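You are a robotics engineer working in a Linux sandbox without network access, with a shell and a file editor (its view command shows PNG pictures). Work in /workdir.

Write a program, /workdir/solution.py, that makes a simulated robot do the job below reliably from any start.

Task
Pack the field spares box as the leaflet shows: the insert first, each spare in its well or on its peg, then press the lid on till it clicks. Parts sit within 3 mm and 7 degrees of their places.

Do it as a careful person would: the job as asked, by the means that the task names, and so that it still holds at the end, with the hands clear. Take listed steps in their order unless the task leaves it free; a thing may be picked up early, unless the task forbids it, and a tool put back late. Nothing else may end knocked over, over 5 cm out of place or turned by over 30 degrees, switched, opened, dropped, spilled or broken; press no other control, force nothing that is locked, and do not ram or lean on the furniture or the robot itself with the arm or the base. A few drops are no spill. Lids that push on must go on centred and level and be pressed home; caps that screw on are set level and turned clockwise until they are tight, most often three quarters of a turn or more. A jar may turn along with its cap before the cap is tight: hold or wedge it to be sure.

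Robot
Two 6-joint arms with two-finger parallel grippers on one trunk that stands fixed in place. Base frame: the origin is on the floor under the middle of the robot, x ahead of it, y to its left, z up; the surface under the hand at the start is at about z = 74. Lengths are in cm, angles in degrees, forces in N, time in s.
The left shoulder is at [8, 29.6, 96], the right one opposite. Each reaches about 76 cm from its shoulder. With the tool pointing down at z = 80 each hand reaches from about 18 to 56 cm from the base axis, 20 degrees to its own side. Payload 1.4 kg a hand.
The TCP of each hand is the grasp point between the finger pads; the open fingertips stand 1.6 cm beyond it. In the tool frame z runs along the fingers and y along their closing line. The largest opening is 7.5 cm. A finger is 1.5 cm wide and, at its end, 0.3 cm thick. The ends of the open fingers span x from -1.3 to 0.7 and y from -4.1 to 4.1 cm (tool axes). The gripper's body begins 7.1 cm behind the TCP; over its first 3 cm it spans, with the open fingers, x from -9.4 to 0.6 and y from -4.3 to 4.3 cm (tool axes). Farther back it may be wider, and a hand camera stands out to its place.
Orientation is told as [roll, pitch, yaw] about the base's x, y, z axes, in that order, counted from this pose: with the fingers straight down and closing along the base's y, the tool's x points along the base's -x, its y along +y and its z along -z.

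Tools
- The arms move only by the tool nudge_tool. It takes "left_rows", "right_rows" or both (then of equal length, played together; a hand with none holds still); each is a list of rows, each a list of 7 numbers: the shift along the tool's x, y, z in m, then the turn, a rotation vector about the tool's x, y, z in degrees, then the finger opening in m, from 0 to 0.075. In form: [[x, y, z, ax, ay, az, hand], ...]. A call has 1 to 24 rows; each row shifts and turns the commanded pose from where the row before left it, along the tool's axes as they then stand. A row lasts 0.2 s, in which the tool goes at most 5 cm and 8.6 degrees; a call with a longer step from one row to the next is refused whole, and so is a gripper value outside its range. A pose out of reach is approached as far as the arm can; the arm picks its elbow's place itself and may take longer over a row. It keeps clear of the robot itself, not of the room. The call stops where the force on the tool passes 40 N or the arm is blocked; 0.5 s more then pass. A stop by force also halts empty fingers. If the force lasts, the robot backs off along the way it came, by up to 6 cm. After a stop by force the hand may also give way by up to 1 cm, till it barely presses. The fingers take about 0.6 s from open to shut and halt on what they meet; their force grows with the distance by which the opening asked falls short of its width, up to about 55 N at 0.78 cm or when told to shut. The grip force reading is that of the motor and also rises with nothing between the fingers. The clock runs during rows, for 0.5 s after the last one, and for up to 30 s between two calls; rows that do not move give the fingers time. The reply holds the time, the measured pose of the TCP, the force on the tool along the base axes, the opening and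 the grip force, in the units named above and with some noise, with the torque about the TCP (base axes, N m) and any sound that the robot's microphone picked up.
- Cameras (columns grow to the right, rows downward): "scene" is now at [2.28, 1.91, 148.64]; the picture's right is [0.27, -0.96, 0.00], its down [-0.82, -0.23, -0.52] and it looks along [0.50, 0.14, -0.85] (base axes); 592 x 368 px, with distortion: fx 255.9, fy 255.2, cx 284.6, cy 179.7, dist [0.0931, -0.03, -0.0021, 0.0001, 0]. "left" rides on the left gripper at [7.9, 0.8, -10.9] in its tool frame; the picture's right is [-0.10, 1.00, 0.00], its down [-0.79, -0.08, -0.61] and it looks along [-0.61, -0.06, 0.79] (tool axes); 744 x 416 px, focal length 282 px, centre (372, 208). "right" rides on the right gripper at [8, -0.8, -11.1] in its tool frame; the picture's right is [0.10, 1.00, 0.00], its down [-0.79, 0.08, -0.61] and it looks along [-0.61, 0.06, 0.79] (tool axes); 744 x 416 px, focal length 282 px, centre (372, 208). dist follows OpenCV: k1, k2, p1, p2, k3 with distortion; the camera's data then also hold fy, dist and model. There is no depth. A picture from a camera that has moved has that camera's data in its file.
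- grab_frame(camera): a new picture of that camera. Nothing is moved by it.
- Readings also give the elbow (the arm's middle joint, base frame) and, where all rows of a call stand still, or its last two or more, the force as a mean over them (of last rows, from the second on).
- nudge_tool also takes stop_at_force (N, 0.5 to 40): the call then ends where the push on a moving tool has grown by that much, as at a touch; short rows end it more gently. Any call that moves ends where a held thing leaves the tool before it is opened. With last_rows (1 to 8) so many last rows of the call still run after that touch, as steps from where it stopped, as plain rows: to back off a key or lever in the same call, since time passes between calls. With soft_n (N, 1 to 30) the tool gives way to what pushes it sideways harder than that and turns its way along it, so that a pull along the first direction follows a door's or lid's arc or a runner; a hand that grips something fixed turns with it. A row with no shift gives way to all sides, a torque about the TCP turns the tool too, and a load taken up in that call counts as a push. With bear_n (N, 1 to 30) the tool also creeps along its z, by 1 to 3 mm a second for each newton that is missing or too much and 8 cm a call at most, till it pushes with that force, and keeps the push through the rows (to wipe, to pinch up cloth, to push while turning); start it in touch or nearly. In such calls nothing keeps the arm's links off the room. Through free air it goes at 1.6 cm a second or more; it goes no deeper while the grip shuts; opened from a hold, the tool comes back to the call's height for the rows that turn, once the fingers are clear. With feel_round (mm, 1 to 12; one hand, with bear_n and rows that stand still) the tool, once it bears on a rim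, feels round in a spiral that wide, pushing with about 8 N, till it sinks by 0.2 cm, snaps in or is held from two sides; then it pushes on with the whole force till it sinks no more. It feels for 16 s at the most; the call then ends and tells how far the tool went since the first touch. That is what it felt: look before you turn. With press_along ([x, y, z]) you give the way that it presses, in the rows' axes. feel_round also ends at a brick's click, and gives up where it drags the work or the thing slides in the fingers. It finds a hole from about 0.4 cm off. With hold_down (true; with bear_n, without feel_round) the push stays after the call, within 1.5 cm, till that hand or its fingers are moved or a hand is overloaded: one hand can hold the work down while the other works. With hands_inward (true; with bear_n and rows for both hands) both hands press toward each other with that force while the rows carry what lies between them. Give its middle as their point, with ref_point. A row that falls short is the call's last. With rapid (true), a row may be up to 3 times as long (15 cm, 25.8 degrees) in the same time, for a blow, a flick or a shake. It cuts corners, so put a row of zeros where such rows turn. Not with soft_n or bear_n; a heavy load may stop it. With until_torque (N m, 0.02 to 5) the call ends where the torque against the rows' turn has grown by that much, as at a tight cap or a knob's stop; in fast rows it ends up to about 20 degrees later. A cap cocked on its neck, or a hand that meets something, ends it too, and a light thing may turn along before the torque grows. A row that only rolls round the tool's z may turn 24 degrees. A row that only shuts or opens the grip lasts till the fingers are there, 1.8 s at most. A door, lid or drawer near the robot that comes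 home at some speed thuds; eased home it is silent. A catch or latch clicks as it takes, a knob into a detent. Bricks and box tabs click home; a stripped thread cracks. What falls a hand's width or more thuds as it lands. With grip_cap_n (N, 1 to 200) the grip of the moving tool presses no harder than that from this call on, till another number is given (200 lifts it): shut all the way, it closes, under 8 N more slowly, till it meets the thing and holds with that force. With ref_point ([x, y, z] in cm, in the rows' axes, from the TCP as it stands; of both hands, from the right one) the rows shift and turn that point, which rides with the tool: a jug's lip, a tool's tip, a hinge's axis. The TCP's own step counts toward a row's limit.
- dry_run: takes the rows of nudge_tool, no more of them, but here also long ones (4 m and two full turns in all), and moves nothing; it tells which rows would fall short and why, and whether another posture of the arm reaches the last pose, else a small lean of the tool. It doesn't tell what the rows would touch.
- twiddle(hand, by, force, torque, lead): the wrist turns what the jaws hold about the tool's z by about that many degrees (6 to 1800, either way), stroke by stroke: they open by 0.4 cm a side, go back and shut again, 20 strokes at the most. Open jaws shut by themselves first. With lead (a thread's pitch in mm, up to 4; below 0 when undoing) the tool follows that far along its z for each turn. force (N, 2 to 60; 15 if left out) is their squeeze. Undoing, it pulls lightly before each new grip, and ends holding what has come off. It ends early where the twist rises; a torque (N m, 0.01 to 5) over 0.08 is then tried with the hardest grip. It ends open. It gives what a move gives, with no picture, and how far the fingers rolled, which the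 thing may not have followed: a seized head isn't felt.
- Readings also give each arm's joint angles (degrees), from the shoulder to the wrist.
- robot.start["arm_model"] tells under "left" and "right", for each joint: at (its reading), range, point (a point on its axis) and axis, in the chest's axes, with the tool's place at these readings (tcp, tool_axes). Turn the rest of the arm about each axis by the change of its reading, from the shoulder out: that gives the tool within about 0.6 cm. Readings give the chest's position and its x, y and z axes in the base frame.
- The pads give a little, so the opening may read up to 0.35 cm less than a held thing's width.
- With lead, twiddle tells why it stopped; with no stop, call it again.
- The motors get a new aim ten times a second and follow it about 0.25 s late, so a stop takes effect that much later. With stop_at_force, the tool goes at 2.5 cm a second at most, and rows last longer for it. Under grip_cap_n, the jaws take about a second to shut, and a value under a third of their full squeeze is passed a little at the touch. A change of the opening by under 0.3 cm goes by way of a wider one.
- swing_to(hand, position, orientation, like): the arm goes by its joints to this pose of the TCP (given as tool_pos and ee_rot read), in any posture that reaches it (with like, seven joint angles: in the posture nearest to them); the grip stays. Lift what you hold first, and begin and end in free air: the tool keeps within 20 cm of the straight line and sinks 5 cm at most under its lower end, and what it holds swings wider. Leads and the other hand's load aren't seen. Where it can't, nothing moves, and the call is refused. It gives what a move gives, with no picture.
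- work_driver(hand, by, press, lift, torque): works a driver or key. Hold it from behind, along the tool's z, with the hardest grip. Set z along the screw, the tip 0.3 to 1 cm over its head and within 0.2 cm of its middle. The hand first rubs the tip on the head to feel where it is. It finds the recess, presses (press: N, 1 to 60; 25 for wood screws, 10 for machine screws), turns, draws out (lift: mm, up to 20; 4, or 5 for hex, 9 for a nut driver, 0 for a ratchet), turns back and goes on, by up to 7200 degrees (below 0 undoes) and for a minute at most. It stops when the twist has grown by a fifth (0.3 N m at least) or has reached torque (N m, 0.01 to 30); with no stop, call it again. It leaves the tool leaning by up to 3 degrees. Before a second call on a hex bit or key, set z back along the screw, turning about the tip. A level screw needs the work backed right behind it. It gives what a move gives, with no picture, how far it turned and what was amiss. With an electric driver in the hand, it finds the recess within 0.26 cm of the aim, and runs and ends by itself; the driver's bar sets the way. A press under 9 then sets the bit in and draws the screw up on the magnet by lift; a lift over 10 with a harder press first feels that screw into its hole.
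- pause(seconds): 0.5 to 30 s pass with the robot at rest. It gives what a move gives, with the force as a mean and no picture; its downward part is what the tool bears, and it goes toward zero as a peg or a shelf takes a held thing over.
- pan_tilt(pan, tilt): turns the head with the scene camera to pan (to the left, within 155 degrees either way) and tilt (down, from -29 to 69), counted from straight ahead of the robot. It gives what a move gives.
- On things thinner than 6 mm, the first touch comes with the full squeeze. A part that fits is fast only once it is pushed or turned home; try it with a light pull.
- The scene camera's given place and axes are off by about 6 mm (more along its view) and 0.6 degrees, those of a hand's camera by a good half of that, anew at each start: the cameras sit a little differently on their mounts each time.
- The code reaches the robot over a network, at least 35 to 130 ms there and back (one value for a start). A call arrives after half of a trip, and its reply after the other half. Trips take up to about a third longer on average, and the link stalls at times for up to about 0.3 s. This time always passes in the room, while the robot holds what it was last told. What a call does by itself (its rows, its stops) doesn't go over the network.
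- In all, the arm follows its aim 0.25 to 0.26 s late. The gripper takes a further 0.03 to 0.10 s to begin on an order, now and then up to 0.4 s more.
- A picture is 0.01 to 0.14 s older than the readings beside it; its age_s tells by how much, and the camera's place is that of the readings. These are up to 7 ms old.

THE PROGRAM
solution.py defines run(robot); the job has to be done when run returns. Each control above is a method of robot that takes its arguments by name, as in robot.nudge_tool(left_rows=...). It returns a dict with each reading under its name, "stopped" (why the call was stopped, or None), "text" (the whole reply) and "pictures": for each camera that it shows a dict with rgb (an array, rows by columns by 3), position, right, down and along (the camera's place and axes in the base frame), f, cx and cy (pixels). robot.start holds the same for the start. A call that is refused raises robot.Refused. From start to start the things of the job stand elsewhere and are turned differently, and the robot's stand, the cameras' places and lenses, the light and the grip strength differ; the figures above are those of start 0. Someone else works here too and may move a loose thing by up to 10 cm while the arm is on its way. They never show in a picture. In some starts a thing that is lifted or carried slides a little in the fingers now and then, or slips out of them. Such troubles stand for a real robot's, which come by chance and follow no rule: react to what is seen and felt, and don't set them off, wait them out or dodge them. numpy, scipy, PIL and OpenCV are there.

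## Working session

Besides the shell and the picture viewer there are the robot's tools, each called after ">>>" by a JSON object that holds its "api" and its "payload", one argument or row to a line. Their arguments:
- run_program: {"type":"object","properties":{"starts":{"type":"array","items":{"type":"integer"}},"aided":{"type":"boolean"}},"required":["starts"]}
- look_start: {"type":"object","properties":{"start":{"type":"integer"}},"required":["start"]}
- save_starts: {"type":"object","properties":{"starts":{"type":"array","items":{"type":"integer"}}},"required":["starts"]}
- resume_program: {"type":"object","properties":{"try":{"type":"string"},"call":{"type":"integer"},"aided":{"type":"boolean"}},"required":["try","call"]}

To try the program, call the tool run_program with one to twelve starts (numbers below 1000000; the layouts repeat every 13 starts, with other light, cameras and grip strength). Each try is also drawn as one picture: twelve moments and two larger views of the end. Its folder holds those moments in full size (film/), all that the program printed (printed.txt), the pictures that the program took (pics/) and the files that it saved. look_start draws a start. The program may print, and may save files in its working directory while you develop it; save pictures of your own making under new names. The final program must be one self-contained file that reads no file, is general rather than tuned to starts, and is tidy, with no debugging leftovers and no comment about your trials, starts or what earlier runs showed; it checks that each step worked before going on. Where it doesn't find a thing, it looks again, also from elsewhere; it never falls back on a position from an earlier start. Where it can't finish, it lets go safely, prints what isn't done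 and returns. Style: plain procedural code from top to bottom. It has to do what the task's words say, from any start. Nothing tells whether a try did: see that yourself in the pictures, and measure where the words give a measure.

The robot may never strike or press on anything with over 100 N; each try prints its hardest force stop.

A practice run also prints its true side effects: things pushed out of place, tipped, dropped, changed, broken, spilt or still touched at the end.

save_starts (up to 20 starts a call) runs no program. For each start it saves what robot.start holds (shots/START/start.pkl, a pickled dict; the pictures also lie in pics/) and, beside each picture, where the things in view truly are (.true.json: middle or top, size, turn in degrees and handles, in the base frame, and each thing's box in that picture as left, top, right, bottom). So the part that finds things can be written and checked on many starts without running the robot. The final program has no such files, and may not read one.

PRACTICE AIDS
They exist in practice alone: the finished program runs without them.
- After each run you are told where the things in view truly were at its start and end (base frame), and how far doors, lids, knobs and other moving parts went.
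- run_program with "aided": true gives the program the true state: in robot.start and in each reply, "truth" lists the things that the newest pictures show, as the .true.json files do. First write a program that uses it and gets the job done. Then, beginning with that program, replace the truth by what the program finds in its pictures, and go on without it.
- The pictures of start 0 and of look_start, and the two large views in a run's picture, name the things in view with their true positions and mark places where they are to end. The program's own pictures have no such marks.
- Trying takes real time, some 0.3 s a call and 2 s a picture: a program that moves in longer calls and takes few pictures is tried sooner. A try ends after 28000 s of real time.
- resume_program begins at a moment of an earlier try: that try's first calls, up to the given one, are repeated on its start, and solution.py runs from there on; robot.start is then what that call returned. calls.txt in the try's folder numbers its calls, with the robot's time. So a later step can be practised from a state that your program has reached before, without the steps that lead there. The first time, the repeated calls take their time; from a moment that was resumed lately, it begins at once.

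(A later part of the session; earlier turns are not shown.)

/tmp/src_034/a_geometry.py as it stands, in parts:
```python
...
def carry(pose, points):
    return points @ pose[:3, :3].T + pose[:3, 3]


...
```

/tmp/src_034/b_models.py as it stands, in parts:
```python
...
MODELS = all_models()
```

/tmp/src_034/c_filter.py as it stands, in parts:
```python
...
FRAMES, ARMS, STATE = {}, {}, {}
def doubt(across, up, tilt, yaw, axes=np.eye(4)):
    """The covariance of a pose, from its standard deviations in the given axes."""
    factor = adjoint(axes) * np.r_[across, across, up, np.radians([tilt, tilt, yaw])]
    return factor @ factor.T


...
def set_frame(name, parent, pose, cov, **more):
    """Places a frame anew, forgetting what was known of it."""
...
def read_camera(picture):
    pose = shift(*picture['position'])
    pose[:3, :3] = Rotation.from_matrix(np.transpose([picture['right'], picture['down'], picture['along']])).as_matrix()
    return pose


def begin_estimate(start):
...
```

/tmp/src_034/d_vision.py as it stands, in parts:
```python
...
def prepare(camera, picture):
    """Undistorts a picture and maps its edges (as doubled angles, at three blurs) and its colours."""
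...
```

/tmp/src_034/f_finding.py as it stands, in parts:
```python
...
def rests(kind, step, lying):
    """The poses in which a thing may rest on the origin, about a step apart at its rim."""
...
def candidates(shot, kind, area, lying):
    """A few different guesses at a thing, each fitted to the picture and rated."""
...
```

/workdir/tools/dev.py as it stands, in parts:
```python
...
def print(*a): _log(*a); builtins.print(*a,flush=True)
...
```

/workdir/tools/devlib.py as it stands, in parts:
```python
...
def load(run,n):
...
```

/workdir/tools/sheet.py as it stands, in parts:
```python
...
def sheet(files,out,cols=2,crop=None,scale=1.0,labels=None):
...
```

>>> {"api": "run_program", "payload": {
  "starts": [100,101,102,103,104,105,106,107,108,109,110,111],
  "aided": false
}}

```text
start 100: the program ran to its end; ended at 1230 s after 1018 calls; force stops 0; side effects: none; picture: runs/034_start100/film.png
truly, at the start (base frame, cm): field spares box middle [50.0, 14.4, 76.9], turned 4.0 degrees; moulded insert middle [50.1, 42.9, 76.4], turned -94.0 degrees; starter cord reel middle [54.7, 0.3, 75.9], turned 130.0 degrees; fuel filter middle [51.9, 25.5, 75.8], turned 87.0 degrees; fuel filter middle [69.8, -21.7, 75.8], turned -59.0 degrees; mixing oil shot middle [69.6, -2.8, 76.0], turned -20.0 degrees; gear grease pot middle [49.0, -8.5, 76.0], turned 32.0 degrees; fuel primer middle [46.3, -23.4, 75.1], turned -139.0 degrees; rim sprocket middle [24.4, -13.2, 74.6], turned -35.0 degrees; long cover nut middle [37.6, 4.1, 74.8], turned -93.0 degrees; long cover nut middle [71.6, -8.0, 74.8], turned 110.0 degrees; spares box lid middle [64.0, 42.1, 75.7], turned -94.0 degrees; lid tray middle [57.1, 42.5, 74.6], turned -94.0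 degrees
truly, at the end (base frame, cm): field spares box middle [50.1, 14.4, 76.9], turned 4.0 degrees; spares box lid middle [50.1, 14.4, 80.6], turned -175.0 degrees; orange t-shirt middle [53.1, 67.4, 77.6], its own corners (two of the hem, then the upper outer ends) [[45.3, 72.0, 74.6], [62.2, 72.7, 74.7], [58.3, 68.7, 74.6], [50.5, 66.8, 74.5]], the middle of its top edge [61.9, 64.0, 75.7], 18% lying open; lid tray middle [57.1, 42.5, 74.6], turned -94.0 degrees
The lid has clicked home.

start 101: the program ran to its end; ended at 1108 s after 870 calls; force stops 0; side effects: none; picture: runs/034_start101/film.png
truly, at the start (base frame, cm): field spares box middle [38.2, 10.2, 76.9], turned 176.0 degrees; moulded insert middle [50.7, 35.8, 76.4], turned -90.0 degrees; starter cord reel middle [51.2, -3.5, 75.5], turned -175.0 degrees; fuel filter middle [40.6, -7.3, 75.8], turned -149.0 degrees; fuel filter middle [64.2, 9.1, 75.8], turned -131.0 degrees; mixing oil shot middle [52.1, -34.7, 76.0], turned 62.0 degrees; gear grease pot middle [55.0, -18.7, 76.0], turned -157.0 degrees; fuel primer middle [42.1, -32.4, 75.5], turned -125.0 degrees; rim sprocket middle [61.9, 4.0, 74.6], turned -12.0 degrees; long cover nut middle [56.0, 18.3, 74.8], turned 165.0 degrees; long cover nut middle [57.6, 9.6, 74.8], turned 170.0 degrees; spares box lid middle [64.6, 36.0, 75.7], turned -90.0 degrees; picking tray middle [54.5, -17.5, 74.6], turned -90.0 degrees; lid tray middle [57.7, 35.9, 74.6], turned -90.0 degrees
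truly, at the end (base frame, cm): field spares box middle [38.3, 10.3, 76.9], turned 176.0 degrees; spares box lid middle [38.3, 10.3, 80.6], turned 176.0 degrees; orange t-shirt middle [53.1, 57.4, 77.6], its own corners (two of the hem, then the upper outer ends) [[45.3, 62.0, 74.6], [62.2, 62.7, 74.7], [58.3, 58.7, 74.6], [50.5, 56.8, 74.5]], the middle of its top edge [61.9, 54.0, 75.7], 18% lying open; red hand towel middle [23.3, 80.7, 76.2], its own corners [[29.4, 93.9, 74.7], [19.2, 94.0, 74.7], [18.3, 67.8, 74.7], [29.3, 67.9, 74.7]], 36% lying open; cloth basket middle [28.5, 80.8, 76.0], turned -180.0 degrees; yellow duster middle [33.3, 80.8, 75.4], its own corners [[38.8, 92.6, 74.5], [28.1, 92.7, 76.0], [27.0, 69.5, 76.0], [38.3, 69.4, 74.5]], 38% lying open; t-shirt basket middle [53.0, 66.2, 77.0], turned -180.0 degrees; green t-shirt middle [51.9, 72.9, 78.1], its own corners (two of the hem, then the upper outer ends) [[62.2, 72.9, 74.6], [48.9, 74.6, 74.6], [49.5, 67.4, 74.5], [55.5, 74.8, 76.4]], the middle of its top edge [59.4, 72.2, 76.3], 16% lying open; lid tray middle [57.7, 35.9, 74.6], turned -90.0 degrees
Setback with the primer: it is not where it was
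The lid has clicked home.

start 102: the program ran to its end; ended at 1264 s after 1038 calls; force stops 0; side effects: none; picture: runs/034_start102/film.png
truly, at the start (base frame, cm): field spares box middle [40.7, 14.1, 76.9], turned 102.0 degrees; moulded insert middle [50.2, 39.7, 76.4], turned -86.0 degrees; starter cord reel middle [48.5, -28.0, 75.5], turned -76.0 degrees; fuel filter middle [69.6, 2.8, 75.8], turned -65.0 degrees; fuel filter middle [58.1, 16.8, 75.8], turned 54.0 degrees; mixing oil shot middle [59.3, 6.5, 76.0], turned -39.0 degrees; gear grease pot middle [52.9, -13.1, 76.0], turned 104.0 degrees; fuel primer middle [71.5, -14.1, 75.5], turned -51.0 degrees; rim sprocket middle [51.7, -7.4, 75.0], turned -70.0 degrees; long cover nut middle [38.8, -21.2, 74.8], turned -25.0 degrees; long cover nut middle [39.6, -14.4, 74.8], turned -164.0 degrees; spares box lid middle [64.1, 40.7, 75.7], turned -86.0 degrees; picking tray middle [54.5, -12.5, 74.6], turned -90.0 degrees; orange t-shirt middle [53.1, 62.4, 77.6], its own corners (two of the hem, then the upper outer ends) [[45.3, 67.0, 74.6], [62.2, 67.7, 74.7], [58.3, 63.7, 74.6], [50.5, 61.8, 74.5]], the middle of its top edge [61.9, 59.0, 75.7], 18% lying open; lid tray middle [57.2, 40.2, 74.6], turned -86.0 degrees; t-shirt basket middle [53.0, 71.2, 77.0], turned -180.0 degrees
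truly, at the end (base frame, cm): field spares box middle [40.8, 13.9, 76.9], turned 102.0 degrees; spares box lid middle [40.8, 13.9, 80.6], turned -78.0 degrees; orange t-shirt middle [53.1, 62.4, 77.6], its own corners (two of the hem, then the upper outer ends) [[45.3, 67.0, 74.6], [62.2, 67.7, 74.7], [58.3, 63.7, 74.6], [50.5, 61.8, 74.5]], the middle of its top edge [61.9, 59.0, 75.7], 18% lying open; lid tray middle [57.2, 40.2, 74.6], turned -86.0 degrees; red hand towel middle [23.3, 85.7, 76.2], its own corners [[29.4, 98.9, 74.7], [19.2, 99.0, 74.7], [18.3, 72.8, 74.7], [29.3, 72.9, 74.7]], 36% lying open; cloth basket middle [28.5, 85.8, 76.0], turned -180.0 degrees; t-shirt basket middle [53.0, 71.2, 77.0], turned -180.0 degrees
The lid has clicked home.

start 103: the program ran to its end; ended at 1232 s after 780 calls; force stops 0; side effects: none; picture: runs/034_start103/film.png
truly, at the start (base frame, cm): field spares box middle [54.4, 26.1, 76.9], turned -89.0 degrees; moulded insert middle [50.4, 51.1, 76.4], turned -90.0 degrees; starter cord reel middle [67.2, 13.0, 75.5], turned 113.0 degrees; fuel filter middle [42.6, 27.5, 75.8], turned -111.0 degrees; fuel filter middle [42.4, 33.9, 75.8], turned -152.0 degrees; mixing oil shot middle [51.0, -1.6, 76.4], turned 178.0 degrees; gear grease pot middle [58.6, 5.7, 76.0], turned -126.0 degrees; fuel primer middle [45.2, 4.6, 75.9], turned 176.0 degrees; rim sprocket middle [70.8, -4.1, 74.6], turned 147.0 degrees; long cover nut middle [41.8, 1.0, 74.8], turned -82.0 degrees; long cover nut middle [36.7, 16.5, 74.8], turned 177.0 degrees; spares box lid middle [64.3, 51.1, 75.7], turned -90.0 degrees; lid tray middle [57.4, 51.1, 74.6], turned -90.0 degrees; picking tray middle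 [54.5, -2.5, 74.6], turned -90.0 degrees
truly, at the end (base frame, cm): field spares box middle [54.5, 25.6, 76.9], turned -88.0 degrees; moulded insert middle [54.5, 25.5, 76.4], turned -87.0 degrees; starter cord reel middle [56.8, 32.6, 76.2], turned -175.0 degrees; fuel filter middle [50.8, 29.9, 76.5], turned -98.0 degrees; fuel filter middle [50.8, 33.3, 76.5], turned 76.0 degrees; mixing oil shot middle [57.9, 27.4, 76.7], turned -147.0 degrees; gear grease pot middle [57.7, 18.5, 76.3], turned -154.0 degrees; fuel primer middle [50.9, 25.8, 76.2], turned -146.0 degrees; rim sprocket middle [70.8, -4.1, 74.6], turned 147.0 degrees; long cover nut middle [51.4, 21.4, 76.7], turned -56.0 degrees; long cover nut middle [35.0, 21.3, 74.8], turned 178.0 degrees; spares box lid middle [64.3, 51.1, 75.7], turned -90.0 degrees; lid tray middle [57.4, 51.1, 74.6], turned -90.0 degrees; orange t-shirt middle [53.1, 72.4, 77.6], its own corners (two of the hem, then the upper outer ends) [[45.3, 77.0, 74.6], [62.2, 77.7, 74.7], [58.3, 73.7, 74.6], [50.5, 71.8, 74.5]], the middle of its top edge [61.9, 69.0, 75.7], 18% lying open
Setback with the nut 1: stopped in row 5 (left hand): the held thing left the tool; the commanded pose is now the measured one
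Not packed: nut 2, sprocket, lid
The lid is not pressed home.

start 104: the program ran to its end; ended at 1113 s after 953 calls; force stops 0; side effects: none; picture: runs/034_start104/film.png
truly, at the start (base frame, cm): field spares box middle [53.0, 17.5, 76.9], turned 85.0 degrees; moulded insert middle [50.7, 45.7, 76.4], turned -89.0 degrees; starter cord reel middle [67.6, 21.1, 75.5], turned 146.0 degrees; fuel filter middle [38.3, 19.7, 75.8], turned -47.0 degrees; fuel filter middle [51.6, -12.8, 76.2], turned -25.0 degrees; mixing oil shot middle [57.6, -5.8, 76.4], turned -90.0 degrees; gear grease pot middle [69.7, -3.6, 75.6], turned -95.0 degrees; fuel primer middle [42.4, -17.7, 75.5], turned 64.0 degrees; rim sprocket middle [40.5, -9.7, 74.6], turned 123.0 degrees; long cover nut middle [39.8, 10.8, 74.8], turned 114.0 degrees; long cover nut middle [42.6, -22.0, 74.8], turned -168.0 degrees; spares box lid middle [64.6, 46.0, 75.7], turned -89.0 degrees; lid tray middle [57.7, 45.8, 74.6], turned -89.0 degrees; picking tray middle [54.5, -7.5, 74.6], turned -90.0 degrees
truly, at the end (base frame, cm): field spares box middle [52.6, 16.8, 76.9], turned 86.0 degrees; spares box lid middle [52.6, 16.8, 80.6], turned -94.0 degrees; orange t-shirt middle [53.1, 67.4, 77.6], its own corners (two of the hem, then the upper outer ends) [[45.3, 72.0, 74.6], [62.2, 72.7, 74.7], [58.3, 68.7, 74.6], [50.5, 66.8, 74.5]], the middle of its top edge [62.0, 63.9, 75.7], 18% lying open; lid tray middle [57.7, 45.8, 74.6], turned -89.0 degrees
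Setback with the nut 1: it is not where it was
The lid has clicked home.

start 105: the program ran to its end; ended at 1112 s after 900 calls; force stops 0; side effects: none; picture: runs/034_start105/film.png
truly, at the start (base frame, cm): field spares box middle [54.1, 15.2, 76.9], turned 177.0 degrees; moulded insert middle [51.0, 44.5, 76.4], turned -90.0 degrees; starter cord reel middle [45.6, 26.3, 75.5], turned 80.0 degrees; fuel filter middle [38.9, 26.3, 75.8], turned 1.0 degrees; fuel filter middle [41.9, -15.3, 75.8], turned -98.0 degrees; mixing oil shot middle [53.3, -23.3, 76.0], turned -173.0 degrees; gear grease pot middle [62.9, -10.3, 76.0], turned 8.0 degrees; fuel primer middle [54.1, -9.2, 75.9], turned -64.0 degrees; rim sprocket middle [40.6, 1.8, 74.6], turned 12.0 degrees; long cover nut middle [33.6, -5.4, 74.8], turned 55.0 degrees; long cover nut middle [70.6, 2.7, 74.8], turned -105.0 degrees; spares box lid middle [64.9, 44.5, 75.7], turned -90.0 degrees; orange t-shirt middle [53.1, 67.4, 77.6], its own corners (two of the hem, then the upper outer ends) [[45.3, 72.0, 74.6], [62.2, 72.7, 74.7], [58.3, 68.7, 74.6], [50.5, 66.8, 74.5]], the middle of its top edge [61.9, 64.0, 75.7], 18% lying open; lid tray middle [58.0, 44.5, 74.6], turned -90.0 degrees
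truly, at the end (base frame, cm): field spares box middle [54.5, 15.2, 76.9], turned 177.0 degrees; spares box lid middle [54.5, 15.2, 80.6], turned 177.0 degrees; orange t-shirt middle [53.1, 67.4, 77.6], its own corners (two of the hem, then the upper outer ends) [[45.3, 72.0, 74.6], [62.2, 72.7, 74.7], [58.3, 68.7, 74.6], [50.5, 66.8, 74.5]], the middle of its top edge [61.9, 64.0, 75.7], 18% lying open; lid tray middle [58.0, 44.5, 74.6], turned -90.0 degrees
Setback with the oil: it is not where it was
The lid has clicked home.

start 106: the program ran to its end; ended at 1067 s after 914 calls; force stops 0; side effects: none; picture: runs/034_start106/film.png
truly, at the start (base frame, cm): field spares box middle [52.3, 19.5, 76.9], turned -94.0 degrees; moulded insert middle [49.4, 44.8, 76.4], turned -86.0 degrees; starter cord reel middle [64.8, 23.1, 75.5], turned 13.0 degrees; fuel filter middle [38.3, 17.9, 75.8], turned -135.0 degrees; fuel filter middle [42.2, 18.8, 75.8], turned -38.0 degrees; mixing oil shot middle [43.7, -22.5, 76.0], turned -19.0 degrees; gear grease pot middle [39.0, -10.1, 75.6], turned -13.0 degrees; fuel primer middle [41.7, 24.8, 75.5], turned -148.0 degrees; rim sprocket middle [68.7, 9.6, 74.6], turned -173.0 degrees; long cover nut middle [55.4, -20.1, 74.8], turned 83.0 degrees; long cover nut middle [69.8, -11.8, 74.8], turned -168.0 degrees; spares box lid middle [63.3, 45.8, 75.7], turned -86.0 degrees; picking tray middle [54.5, -7.5, 74.6], turned -90.0 degrees; lid tray middle [56.4, 45.3, 74.6], turned -86.0 degrees
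truly, at the end (base frame, cm): field spares box middle [52.4, 19.7, 76.9], turned -95.0 degrees; spares box lid middle [52.4, 19.7, 80.6], turned -95.0 degrees; lid tray middle [56.4, 45.3, 74.6], turned -86.0 degrees; orange t-shirt middle [53.1, 67.4, 77.6], its own corners (two of the hem, then the upper outer ends) [[45.3, 72.0, 74.6], [62.2, 72.7, 74.7], [58.3, 68.7, 74.6], [50.5, 66.8, 74.5]], the middle of its top edge [61.9, 64.0, 75.7], 18% lying open
Setback with the sprocket: it is not where it was
The lid has clicked home.

start 107: the program ran to its end; ended at 1114 s after 909 calls; force stops 0; side effects: none; picture: runs/034_start107/film.png
truly, at the start (base frame, cm): field spares box middle [44.5, 17.0, 76.9], turned 37.0 degrees; moulded insert middle [49.9, 44.7, 76.4], turned -93.0 degrees; starter cord reel middle [34.8, -12.0, 75.5], turned -99.0 degrees; fuel filter middle [55.2, -21.8, 75.8], turned 55.0 degrees; fuel filter middle [57.1, -13.0, 76.2], turned 79.0 degrees; mixing oil shot middle [46.3, -10.4, 76.4], turned -52.0 degrees; gear grease pot middle [68.0, 11.9, 75.6], turned -155.0 degrees; fuel primer middle [67.1, -23.7, 75.5], turned 60.0 degrees; rim sprocket middle [38.9, -1.7, 74.6], turned 167.0 degrees; long cover nut middle [49.3, -22.8, 74.8], turned -55.0 degrees; long cover nut middle [47.7, -28.8, 74.8], turned -59.0 degrees; spares box lid middle [63.8, 44.0, 75.7], turned -93.0 degrees; picking tray middle [54.5, -7.5, 74.6], turned -90.0 degrees
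truly, at the end (base frame, cm): field spares box middle [45.3, 17.5, 76.9], turned 36.0 degrees; spares box lid middle [45.3, 17.5, 80.6], turned -144.0 degrees; lid tray middle [56.9, 44.3, 74.6], turned -93.0 degrees; orange t-shirt middle [53.1, 67.4, 77.6], its own corners (two of the hem, then the upper outer ends) [[45.3, 72.0, 74.6], [62.2, 72.7, 74.7], [58.3, 68.7, 74.6], [50.5, 66.8, 74.5]], the middle of its top edge [61.9, 64.0, 75.7], 18% lying open
The lid has clicked home.

start 108: the program ran to its end; ended at 1314 s after 1051 calls; force stops 0; side effects: none; picture: runs/034_start108/film.png
truly, at the start (base frame, cm): field spares box middle [41.3, 28.7, 76.9], turned -161.0 degrees; moulded insert middle [50.7, 55.2, 76.4], turned -91.0 degrees; starter cord reel middle [66.2, 30.6, 75.5], turned 57.0 degrees; fuel filter middle [46.3, 14.8, 75.8], turned -88.0 degrees; fuel filter middle [69.6, -10.5, 75.8], turned 174.0 degrees; mixing oil shot middle [39.0, 11.2, 76.0], turned -148.0 degrees; gear grease pot middle [60.3, 18.4, 75.6], turned 160.0 degrees; fuel primer middle [71.0, 2.0, 75.5], turned 83.0 degrees; rim sprocket middle [54.0, -12.9, 74.6], turned -5.0 degrees; long cover nut middle [33.9, 4.0, 74.8], turned 94.0 degrees; long cover nut middle [40.0, 2.0, 74.8], turned 40.0 degrees; spares box lid middle [64.6, 55.0, 75.7], turned -91.0 degrees; picking tray middle [54.5, 2.5, 74.6], turned -90.0 degrees
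truly, at the end (base frame, cm): field spares box middle [41.2, 28.9, 76.9], turned -161.0 degrees; spares box lid middle [41.2, 28.9, 80.6], turned -161.0 degrees; lid tray middle [57.7, 55.1, 74.6], turned -91.0 degrees
Setback with the reel: it is not where it was
Setback with the reel: it is not where it was
The lid has clicked home.

start 109: the program ran to its end; ended at 1128 s after 935 calls; force stops 0; side effects: none; picture: runs/034_start109/film.png
truly, at the start (base frame, cm): field spares box middle [38.7, 17.2, 76.9], turned 32.0 degrees; moulded insert middle [50.0, 43.3, 76.4], turned -94.0 degrees; starter cord reel middle [49.8, -22.5, 75.5], turned 124.0 degrees; fuel filter middle [54.2, 11.9, 75.8], turned -134.0 degrees; fuel filter middle [46.5, -10.9, 76.2], turned 21.0 degrees; mixing oil shot middle [58.7, 5.1, 76.0], turned 38.0 degrees; gear grease pot middle [33.0, 2.3, 75.6], turned 180.0 degrees; fuel primer middle [51.6, -8.2, 75.9], turned 22.0 degrees; rim sprocket middle [67.1, 8.6, 74.6], turned -28.0 degrees; long cover nut middle [68.8, -17.8, 74.8], turned -168.0 degrees; long cover nut middle [44.0, -21.4, 74.8], turned -8.0 degrees; spares box lid middle [63.8, 42.4, 75.7], turned -94.0 degrees; lid tray middle [57.0, 42.8, 74.6], turned -94.0 degrees; picking tray middle [54.5, -7.5, 74.6], turned -90.0 degrees
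truly, at the end (base frame, cm): field spares box middle [38.9, 17.2, 76.9], turned 32.0 degrees; spares box lid middle [38.9, 17.2, 80.6], turned -148.0 degrees; orange t-shirt middle [53.1, 67.4, 77.6], its own corners (two of the hem, then the upper outer ends) [[45.3, 72.0, 74.6], [62.2, 72.7, 74.7], [58.3, 68.7, 74.6], [50.5, 66.8, 74.5]], the middle of its top edge [61.9, 64.0, 75.7], 18% lying open; lid tray middle [57.0, 42.8, 74.6], turned -94.0 degrees
The lid has clicked home.

start 110: the program ran to its end; ended at 1212 s after 1021 calls; force stops 0; side effects: none; picture: runs/034_start110/film.png
truly, at the start (base frame, cm): field spares box middle [58.3, 22.2, 76.9], turned 1.0 degrees; moulded insert middle [50.0, 51.9, 76.4], turned -91.0 degrees; starter cord reel middle [45.5, -20.5, 75.5], turned -110.0 degrees; fuel filter middle [59.7, 32.5, 75.8], turned -84.0 degrees; fuel filter middle [41.7, 23.3, 75.8], turned 16.0 degrees; mixing oil shot middle [38.4, 19.0, 76.0], turned -96.0 degrees; gear grease pot middle [35.2, -7.6, 75.6], turned 92.0 degrees; fuel primer middle [50.4, 11.0, 75.5], turned 97.0 degrees; rim sprocket middle [39.1, 0.9, 74.6], turned -163.0 degrees; long cover nut middle [44.9, 18.6, 74.8], turned -33.0 degrees; long cover nut middle [42.3, 11.9, 74.8], turned 82.0 degrees; spares box lid middle [63.9, 51.6, 75.7], turned -91.0 degrees; picking tray middle [54.5, -2.5, 74.6], turned -90.0 degrees; lid tray middle [57.0, 51.8, 74.6], turned -91.0 degrees
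truly, at the end (base frame, cm): field spares box middle [57.9, 22.2, 76.9], turned 1.0 degrees; spares box lid middle [57.9, 22.2, 80.6], turned -179.0 degrees; lid tray middle [57.0, 51.8, 74.6], turned -91.0 degrees; orange t-shirt middle [53.1, 72.4, 77.6], its own corners (two of the hem, then the upper outer ends) [[45.3, 77.0, 74.6], [62.2, 77.7, 74.7], [58.3, 73.7, 74.6], [50.5, 71.8, 74.5]], the middle of its top edge [61.9, 69.0, 75.7], 18% lying open
Setback with the nut 2: stopped in row 8 (left hand): the held thing left the tool; the commanded pose is now the measured one
Setback with the nut 2: stopped in row 5 (left hand): the held thing left the tool; the commanded pose is now the measured one
Setback with the sprocket: it is not where it was
Setback with the sprocket: stopped in row 5 (left hand): the held thing left the tool; the commanded pose is now the measured one
The lid has clicked home.

start 111: the program ran to its end; ended at 1070 s after 935 calls; force stops 0; side effects: none; picture: runs/034_start111/film.png
truly, at the start (base frame, cm): field spares box middle [54.8, 23.4, 76.9], turned 163.0 degrees; moulded insert middle [50.1, 46.5, 76.4], turned -90.0 degrees; starter cord reel middle [50.7, -0.1, 75.9], turned 113.0 degrees; fuel filter middle [70.5, 6.1, 75.8], turned -133.0 degrees; fuel filter middle [26.4, -16.5, 75.8], turned -172.0 degrees; mixing oil shot middle [60.8, -15.0, 76.4], turned -102.0 degrees; gear grease pot middle [43.4, -26.4, 75.6], turned 169.0 degrees; fuel primer middle [67.7, -3.1, 75.5], turned 134.0 degrees; rim sprocket middle [36.0, -11.7, 74.6], turned 21.0 degrees; long cover nut middle [43.8, 7.1, 74.8], turned -108.0 degrees; long cover nut middle [39.3, 13.6, 74.8], turned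 110.0 degrees; spares box lid middle [64.0, 46.4, 75.7], turned -90.0 degrees; picking tray middle [54.5, -7.5, 74.6], turned -90.0 degrees; lid tray middle [57.1, 46.4, 74.6], turned -90.0 degrees
truly, at the end (base frame, cm): field spares box middle [54.9, 23.4, 76.9], turned 162.0 degrees; spares box lid middle [54.9, 23.4, 80.6], turned -18.0 degrees; lid tray middle [57.1, 46.4, 74.6], turned -90.0 degrees; orange t-shirt middle [53.1, 67.4, 77.6], its own corners (two of the hem, then the upper outer ends) [[45.3, 72.0, 74.6], [62.2, 72.7, 74.7], [58.3, 68.7, 74.6], [50.5, 66.8, 74.5]], the middle of its top edge [61.9, 64.0, 75.7], 18% lying open
The lid has clicked home.
```

```bash
cd /workdir && md5sum solution.py && ls runs/034_start103 && cat runs/034_start103/printed.txt | cut -c1-200 && ls runs/034_start103/pics | wc -l && grep -n "left the tool" runs/034_start103/calls.txt | cut -c1-200; ls runs/034_start103/pics | grep png | tail -75 | tr '\n' ' '; sed -n '660,700p' runs/034_start103/calls.txt | cut -c1-130
```

```text
d7458adf3eab0080860022052b85b219  solution.py
calls.txt
film
film.png
pics
printed.txt
solution.py
Setback with the nut 1: stopped in row 5 (left hand): the held thing left the tool; the commanded pose is now the measured one
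Not packed: nut 2, sprocket, lid
The lid is not pressed home.
322
533_scene.png 536_left.png 539_left.png 542_left.png 545_left.png 549_left.png 552_left.png 555_left.png 558_left.png 561_left.png 565_left.png 568_left.png 575_right.png 578_right.png 582_right.png 585_right.png 588_right.png 591_right.png 594_right.png 600_left.png 603_left.png 607_scene.png 610_left.png 613_left.png 616_left.png 618_left.png 625_left.png 633_left.png 636_left.png 638_left.png 640_left.png 651_left.png 665_left.png 677_left.png 680_left.png 683_left.png 686_left.png 690_left.png 697_right.png 703_left.png 707_left.png 710_left.png 713_left.png 716_left.png 719_left.png 727_right.png 730_right.png 733_right.png 736_right.png 739_right.png 742_right.png 745_right.png 751_left.png 754_left.png 758_scene.png 762_left.png 765_left.png 768_left.png 771_left.png 778_right.png 785_left.png 788_left.png 791_left.png 794_left.png 797_left.png 800_left.png 808_right.png 811_right.png 814_right.png 817_right.png 820_right.png 823_right.png 826_right.png 831_left.png 834_left.png 660 949.7 s swing_to
661 949.9 s grab_frame
662 955.6 s nudge_tool
663 956.5 s swing_to
664 956.6 s grab_frame
665 962.8 s nudge_tool
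666 963.7 s swing_to
667 963.8 s grab_frame
668 971.3 s nudge_tool
669 973.6 s nudge_tool
670 974.5 s swing_to
671 980.0 s nudge_tool
672 982.1 s nudge_tool
673 982.9 s swing_to
674 983.0 s grab_frame
675 987.4 s nudge_tool
676 988.3 s swing_to
677 988.4 s grab_frame
678 993.7 s nudge_tool
679 994.5 s swing_to
680 994.6 s grab_frame
681 999.1 s nudge_tool
682 999.9 s swing_to
683 1000.1 s grab_frame
684 1004.4 s nudge_tool
685 1005.2 s swing_to
686 1005.4 s grab_frame
687 1011.2 s nudge_tool
688 1012.0 s swing_to
689 1012.2 s grab_frame
690 1016.8 s nudge_tool
691 1017.6 s swing_to
692 1017.8 s grab_frame
693 1025.0 s nudge_tool
694 1025.8 s swing_to
695 1030.7 s nudge_tool
696 1031.6 s swing_to
697 1031.7 s grab_frame
698 1038.2 s nudge_tool
699 1039.0 s swing_to
700 1039.2 s grab_frame
```

View /workdir/runs/034_start103/film.png

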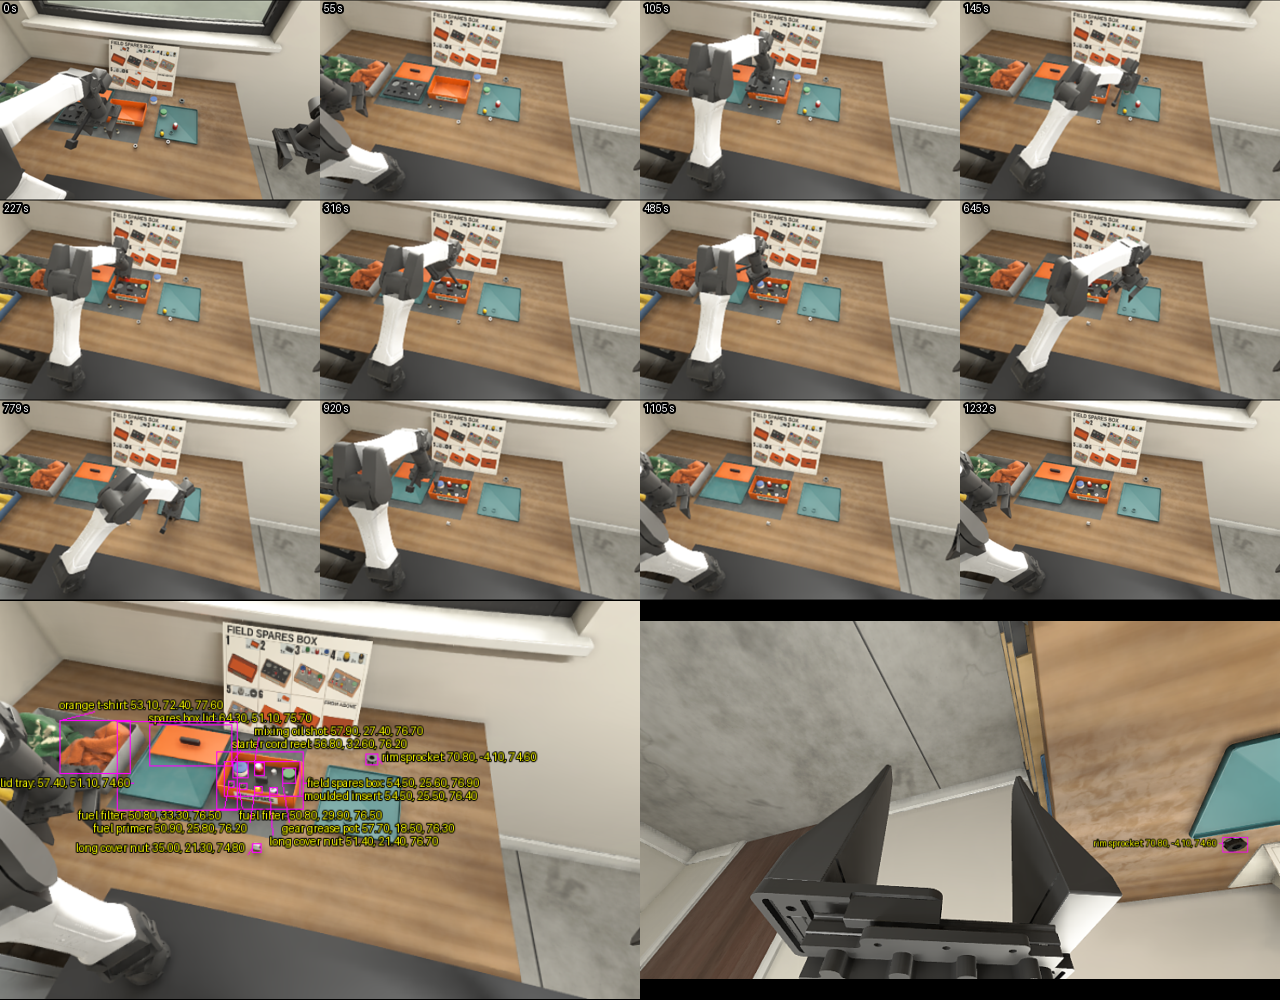

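```bash
cd /workdir && cat tools/sheet.py | head -20; cat tools/devlib.py | head -40; cat runs/034_start103/pics/536_left.json | head -c 900; echo; ls runs/034_start103/pics | grep png | sed -n '60,90p' | tr '\n' ' '
```

```text
import sys,cv2,numpy as np
def sheet(files,out,cols=2,crop=None,scale=1.0,labels=None):
    ims=[]
    for i,f in enumerate(files):
        im=cv2.imread(f) if isinstance(f,str) else f
        if crop: im=im[crop[1]:crop[3],crop[0]:crop[2]]
        if scale!=1: im=cv2.resize(im,None,fx=scale,fy=scale,interpolation=cv2.INTER_CUBIC)
        im=im.copy()
        cv2.putText(im,labels[i] if labels else str(i),(4,16),0,0.55,(0,255,255),1,cv2.LINE_AA)
        ims.append(im)
    h=max(i.shape[0] for i in ims); w=max(i.shape[1] for i in ims)
    rows=(len(ims)+cols-1)//cols
    S=np.zeros((rows*h,cols*w,3),np.uint8)
    for i,im in enumerate(ims):
        r,c=divmod(i,cols); S[r*h:r*h+im.shape[0],c*w:c*w+im.shape[1]]=im
    cv2.imwrite(out,S)
exec(open('/workdir/tools/lib.py').read())
def load(run,n):
    d=pickle.load(open(f'runs/{run}/dev/{n:04d}.pkl','rb'))
    FRAMES.clear(); FRAMES.update(d['FRAMES']); ARMS.update(d['ARMS']); STATE.update(d['STATE'])
    c=np.zeros((STATES,STATES)); k=len(STATE['cov']); c[:k,:k]=STATE['cov']; STATE['cov']=c
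    for n,f in FRAMES.items():
        if 'kind' in f: f['model']=MODELS[f['kind']]
        if n in ARMS: f['model']=gripper_model(ARMS[n].get('width',7.5))
    for a in ARMS.values(): a.setdefault('lag',a['command']-a['joints'])
    return d
def devs(run): return sorted(int(os.path.basename(f)[:4]) for f in glob.glob(f'runs/{run}/dev/*.pkl'))
def crop_at(shot,name,fits,half=60,s=4):
    c=project(shot,carry(between(shot['camera'],name)[0],FRAMES[name]['model']['middle']))
    im=draw(shot,fits,s); im=cv2.copyMakeBorder(im,half*s,half*s,half*s,half*s,0)
    x,y=np.clip(c,0,[743,415]).astype(int)*s
    return im[y:y+2*half*s,x:x+2*half*s].copy()
{"position": [25.61, 22.43, 100.88], "right": [0.4633, 0.8862, 0.0005], "down": [0.6662, -0.3488, 0.6592], "along": [0.5843, -0.3051, -0.752], "f": 281.9, "cx": 372.0, "cy": 208.0, "age_s": 0.095}
365_left.png 373_left.png 377_left.png 381_left.png 386_left.png 392_left.png 397_left.png 400_left.png 403_left.png 411_left.png 416_left.png 421_left.png 434_left.png 449_left.png 452_left.png 454_left.png 458_left.png 462_left.png 465_left.png 471_left.png 473_left.png 481_left.png 490_left.png 503_left.png 506_left.png 508_left.png 510_left.png 533_scene.png 536_left.png 539_left.png 542_left.png 
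```

```bash
cd /workdir && export OMP_NUM_THREADS=1 && cat > /tmp/t21.py <<'E'
import sys,glob,json,os,cv2,numpy as np
sys.path.insert(0,'/workdir/tools'); from sheet import sheet
run=sys.argv[1]; P=np.array(eval(sys.argv[2])); lo,hi=int(sys.argv[3]),int(sys.argv[4])
ims=[];lab=[]
for f in sorted(glob.glob(f'runs/{run}/pics/*.png')):
    n=int(os.path.basename(f).split('_')[0])
    if not lo<=n<=hi or 'scene' in f: continue
    j=json.load(open(f[:-4]+'.json')); d=P-j['position']; z=d@j['along']
    if z<3 or z>45: continue
    u,v=j['cx']+j['f']*(d@j['right'])/z, j['cy']+j['f']*(d@j['down'])/z
    if not(0<u<744 and 0<v<416): continue
    im=cv2.copyMakeBorder(cv2.imread(f),60,60,60,60,0); u,v=int(u),int(v)
    ims.append(im[v:v+120,u:u+120]); lab.append(f'{n} z{z:.0f}')
print(len(ims)); sheet(ims[:24],'view/a.png',cols=6,scale=2.4,labels=lab)
E
python3 /tmp/t21.py 034_start103 "(35,21.3,74.8)" 503 840
```

```text
27
```

View /workdir/view/a.png

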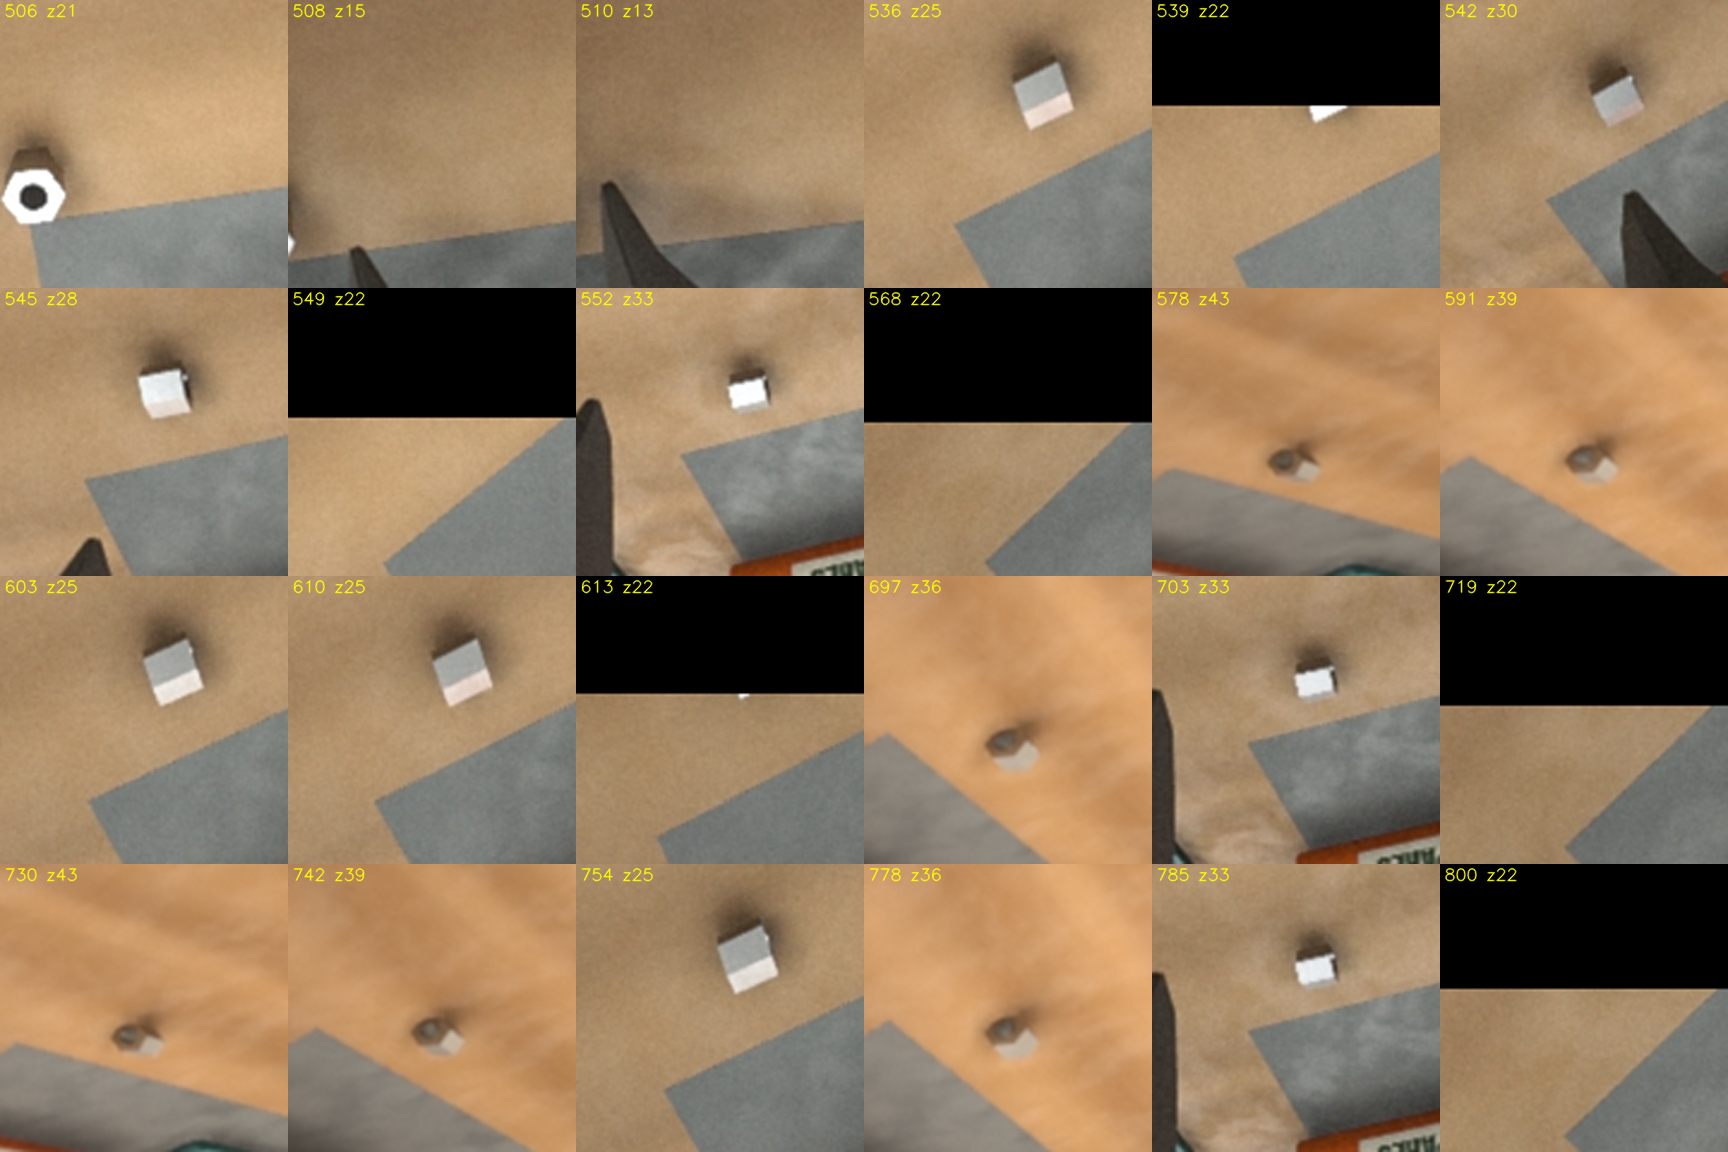

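```bash
cd /workdir && cat tools/lib.py | head -50; cat > /tmp/t22.py <<'E'
exec(open('/workdir/tools/lib.py').read())
import json
def pic(run,n):
    f=glob.glob(f'runs/{run}/pics/{n}_*.png')[0]; j=json.load(open(f[:-4]+'.json')); j['rgb']=cv2.imread(f)[...,::-1].copy(); return f.split('_')[-1][:-4],j
d=pickle.load(open('shots/12/start.pkl','rb'))
for n in map(int,sys.argv[3:]):
    begin_estimate(d); cam,p=pic(sys.argv[1],n)
    for h in ARMS: FRAMES[h].pop('model')
    shot=dict(prepare('scene',p),status={},aimed=True); set_frame('scene camera',None,read_camera(p),doubt(.4,.9,.5,.5))
    o=f'{n}'
    for lying in (False,True):
        t0=time.time(); c=sorted(candidates(shot,'nut',(eval(sys.argv[2]),(15,25)),lying),key=lambda c:-c['rating'])
        o+=f" | {'lying' if lying else 'up'} {time.time()-t0:.1f}s "+' '.join(f"({r['guess'][0,3]:.0f},{r['guess'][1,3]:.0f})e{r['edge_match']:.2f}c{r['colour_match']:.1f}" for r in c[:4])
    print(o,flush=True)
E
export OMP_NUM_THREADS=1; python3 /tmp/t22.py 034_start103 "(36,18)" 536 542 545 552 603 697
```

```text
import glob,pickle,sys,time,os
os.chdir('/workdir')
_src=''.join(open(f).read() for f in sorted(glob.glob('src/[a-x]_*.py')))
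open('/tmp/_lib.py','w').write(_src)
exec(compile(_src,'/tmp/_lib.py','exec'))
sys.path.insert(0,'/workdir/tools')
from sheet import sheet
np.set_printoptions(precision=2,suppress=True,linewidth=190)
KIND={'field spares box':'box','moulded insert':'insert','starter cord reel':'reel','fuel filter':'filter','mixing oil shot':'oil','gear grease pot':'pot','fuel primer':'primer','rim sprocket':'sprocket','long cover nut':'nut','spares box lid':'lid'}
def truth_things(truth):
    out={}
    for t in truth:
        if t['name'] in KIND:
            k=KIND[t['name']]; n=k if k not in('nut','filter') else k+(' 2' if k+' 1' in out else ' 1')
            out[n]=(k,shift(t['centre'][0],t['centre'][1],t['foot_top_z'][0])@turn('z',t['yaw']),t)
    return out
def cmd_pose(c):
    T=shift(*c[0]); T[:3,:3]=c[1]; return T
def replay_state(d):
    for h in SIDE:
        if 'cmd' in d:
            q=joints_for(h,cmd_pose(d['cmd'][h]))
            if np.isfinite(q).all(): ARMS[h]['command']=q
        tool=read_tool(d,h)
        if h in d.get('pictures',{}): tool=read_camera(d['pictures'][h])@inverse(ARMS[h]['mount'])
        note_joints(h,joints_for(h,tool)); FRAMES[h]['model']=gripper_model(d[h+'_grip_width'])
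def draw(shot,fits,s=2,crop=None):
    im=cv2.resize(shot['image'].clip(0,255).astype(np.uint8)[:,:,::-1],None,fx=s,fy=s,interpolation=cv2.INTER_CUBIC).copy()
    for n,f in fits.items():
        if f is None: continue
        px=project(shot,carry(f['pose'],f['points']))
        good=f['found']&(np.abs(f['misses'])<.8) if 'found' in f else np.ones(len(px),bool)
        for p,g in zip(px,good):
            cv2.circle(im,tuple((((p+.5)*s-.5)*16).astype(int)),10 if s<4 else 18,(0,255,0) if g else (255,0,255),-1,cv2.LINE_AA,4)
    return im
def tfit(shot,names):
    pose,slope=between(shot['camera'],names[0])
    group=[(FRAMES[n]['model'],between(names[0],n)[0]) for n in names]
    f=fit(shot,group,pose,slope@STATE['cov']@slope.T,scenery(shot,names))
    if f: f.update(slope=slope,prior=slope@STATE['cov']@slope.T)
    return f
def truth_replay(run,verbose=False,each=None):
    """replays a log with things placed by truth"""
    L=pickle.load(open(f'runs/{run}/log.pkl','rb'))
    begin_estimate(L[0][1]); TH=truth_things(L[0][1]['truth'])
    for t,d in L:
        if t=='scene': TH=truth_things(d['truth']); break
    TH={n:v for n,v in TH.items() if v[2]['tilt']<20}
    for n,(k,T,t) in TH.items(): set_frame(n,None,T,doubt(.04,.02,.1,.4),model=MODELS[k],kind=k)
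    big=[n for n in('box','insert','lid') if n in TH]; order=big+[n for n in TH if n not in big]
536 | up 1.9s (34,23)e0.50c1.0 (33,23)e0.45c0.9 (48,22)e0.41c1.0 (48,22)e0.37c1.0 | lying 0.2s 
542 | up 1.8s (40,5)e0.64c1.0 (34,23)e0.44c1.0 (32,5)e0.37c1.0 (49,33)e0.35c1.0 | lying 0.2s 
545 | up 1.8s (40,4)e0.61c1.0 (53,27)e0.44c1.0 (48,22)e0.46c1.0 (33,23)e0.38c1.0 | lying 0.2s 
552 | up 1.9s (47,22)e0.46c1.0 (48,22)e0.47c1.0 (33,23)e0.44c1.0 (48,31)e0.49c0.7 | lying 0.2s 
603 | up 1.8s (40,4)e0.71c1.0 (34,23)e0.42c1.0 (48,22)e0.46c0.9 (33,23)e0.47c0.9 | lying 0.2s 
697 | up 0.7s (36,24)e0.49c1.0 (47,8)e0.33c1.0 (49,7)e0.28c1.0 (41,38)e0.23c1.0 | lying 0.2s 
```

```bash
cd /workdir && export OMP_NUM_THREADS=1 && python3 tools/sum.py 033_start{39,40,41,42,43,44,45,46,47,48,49,50} | grep nut | awk '{print $2,$3,$4,$7,$10,$11}' | tr '\n' ';'; echo; python3 - <<'E'
exec(open('/workdir/tools/lib.py').read())
m=MODELS['nut']; print(m['size'], m['corners'] if 'corners' in m else '')
p=rests('nut',9,True)[0]; print(p); c=carry(p,m['creases'][:,:3]); print(c.min(0),c.max(0))
E
for s in 39 40 41 42; do awk '/===== nut/{f=1} f&&/grasp|gripped|lifted/{print} /lifted/{f=0}' runs/033_start$s/printed.txt | cut -c1-170; done | head -24
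```

```text
nut 1 l8 w1.59 L1 D1;nut 2 r0 w1.6  ;nut 2 l0 w1.6 L2 D1;nut 1 l8 w1.61 L1 D1;nut 2 l55 w1.78  ;nut 2 l0 w1.61 L3 D1;nut 1 r24 w1.6  ;nut 1 l8 w1.6 L1 D1;nut 2 r51 w1.56  ;nut 2 l-8 w1.56 L1 D1;nut 1 r36 w1.61 L2 D1;nut 2 r24 w1.61 L2 D1;nut 1 l0 w1.59 L1 D1;nut 2 l24 w1.59 L1 D1;nut 1 r36 w1.6 L1 D1;nut 2 r51 w1.57  ;nut 2 l16 w1.6 L1 D1;nut 1 l8 w1.61 L2 D1;nut 2 l0 w1.61 L1 D1;nut 1 l8 w1.62 L3 D1;nut 2 l0 w1.6 L1 D1;nut 1 l16 w1.59 L1 D1;nut 2 l36 w1.59 L1 D1;nut 1 l30 w1.6 L1 D1;nut 2 r55 w1.76  ;nut 2 l36 w1.6 L2 D1;nut 1 l24 w1.58 L1 D1;nut 2 l36 w1.58 L2 D1;nut 1 r36 calls it is;nut 1 r0 w1.59  ;nut 1 l8 w1.59 L2 D1;nut 2 l30 w1.58 L3 D1;
[1.71 1.97 1.6 ] 
[[ 0.   -0.    1.   -0.8 ]
 [ 1.    0.    0.    0.  ]
 [-0.    1.    0.    0.86]
 [ 0.    0.    0.    1.  ]]
[-0.8  -0.86 -0.13] [0.8  0.86 1.84]
[612 719s] grasp [ 0.27  1.1   0.59 -0.08  0.14 -0.1 ] true [39.8, 10.8] z74.0 yaw114.0 tilt0 | est [39.38 11.05 73.98] yaw-6.1 tilt0.1
[613 722s] gripped 1.59 1.8 26.9
[616 725s] lifted [ 0.05 -0.13 -0.73 -0.22  0.32  0.07] true [39.6, 10.8] z83.3 yaw114.0 tilt0 | est [39.28 11.03 83.3 ] yaw-6.2 tilt0.3
[669 783s] grasp [-0.42  0.34 -0.62 -0.08 -0.03 -0.41] true [42.6, -22.0] z74.0 yaw-168.0 tilt0 | est [ 42.26 -21.84  73.99] yaw12.4 tilt0.1
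[670 785s] gripped 1.6 1.8 20.9
[673 788s] lifted [-0.32  0.6  -0.29  0.16  0.    0.47] true [42.9, -21.9] z82.9 yaw-167.0 tilt0 | est [ 42.59 -21.79  82.85] yaw13.2 tilt0.5
[715 844s] grasp [ 0.61 -0.25  1.23 -0.07 -0.21 -0.01] true [28.4, 0.0] z74.0 yaw-60.0 tilt0 | est [28.    0.1  73.99] yaw120.5 tilt0.0
[716 846s] gripped 1.6 1.8 20.7
[719 849s] lifted [ 0.54  0.15 -0.72  0.07 -0.64  0.21] true [28.6, -0.1] z83.1 yaw-60.0 tilt0 | est [28.16  0.02 83.06] yaw120.3 tilt0.1
[683 877s] grasp [-0.67  0.19 -0.93 -0.02 -0.34  0.04] true [33.6, -5.4] z74.0 yaw55.0 tilt0 | est [33.05 -4.72 74.  ] yaw-5.4 tilt0.1
[684 879s] gripped 1.61 1.8 20.8
[687 882s] lifted [-0.54  0.83 -1.1   0.26  0.28  0.19] true [33.2, -5.0] z82.8 yaw54.0 tilt1 | est [32.75 -4.25 82.89] yaw-5.7 tilt1.1
[748 946s] grasp [ 1.21  0.21  0.68 -0.   -0.14  0.37] true [70.6, 2.7] z74.0 yaw-105.0 tilt0 | est [70.22  3.46 73.97] yaw14.9 tilt0.0
[749 949s] gripped 1.78 1.8 21.0
[754 955s] lifted [-0.44  0.16  1.41 -0.31 -0.13  1.43] true [70.4, 2.9] z85.7 yaw-105.0 tilt0 | est [70.14  3.65 85.76] yaw16.3 tilt0.2
[801 1008s] grasp [-0.6  -0.34 -1.25 -0.12 -0.42  0.42] true [33.2, -1.0] z74.0 yaw-175.0 tilt0 | est [32.75 -0.25 74.  ] yaw-54.9 tilt0.0
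[802 1011s] gripped 1.61 1.8 20.8
[805 1014s] lifted [-0.47 -0.1  -1.24 -0.27  0.3   0.64] true [33.1, -0.6] z82.9 yaw-175.0 tilt1 | est [32.65  0.15 82.93] yaw-55.0 tilt0.5
[506 606s] grasp [-0.46  0.11 -0.66 -0.    0.01 -0.07] true [55.4, -20.1] z74.0 yaw83.0 tilt0 | est [ 55.25 -20.31  73.98] yaw22.7 tilt0.1
[507 608s] gripped 1.6 1.8 20.8
[511 612s] lifted [ 0.15  0.4  -0.82 -0.17  0.06  0.12] true [54.9, -20.1] z83.4 yaw83.0 tilt2 | est [ 54.82 -20.33  83.4 ] yaw22.8 tilt1.7
[548 666s] grasp [ 0.96 -0.53  0.6   0.11  0.08  0.52] true [33.2, -4.9] z74.0 yaw45.0 tilt0 | est [33.13 -4.96 74.02] yaw-15.2 tilt0.0
[549 668s] gripped 1.6 1.8 21.2
[553 672s] lifted [ 0.5  -1.    0.67  0.32  0.29  0.41] true [32.9, -4.4] z83.5 yaw44.0 tilt2 | est [32.93 -4.48 83.52] yaw-16.5 tilt2.1
```

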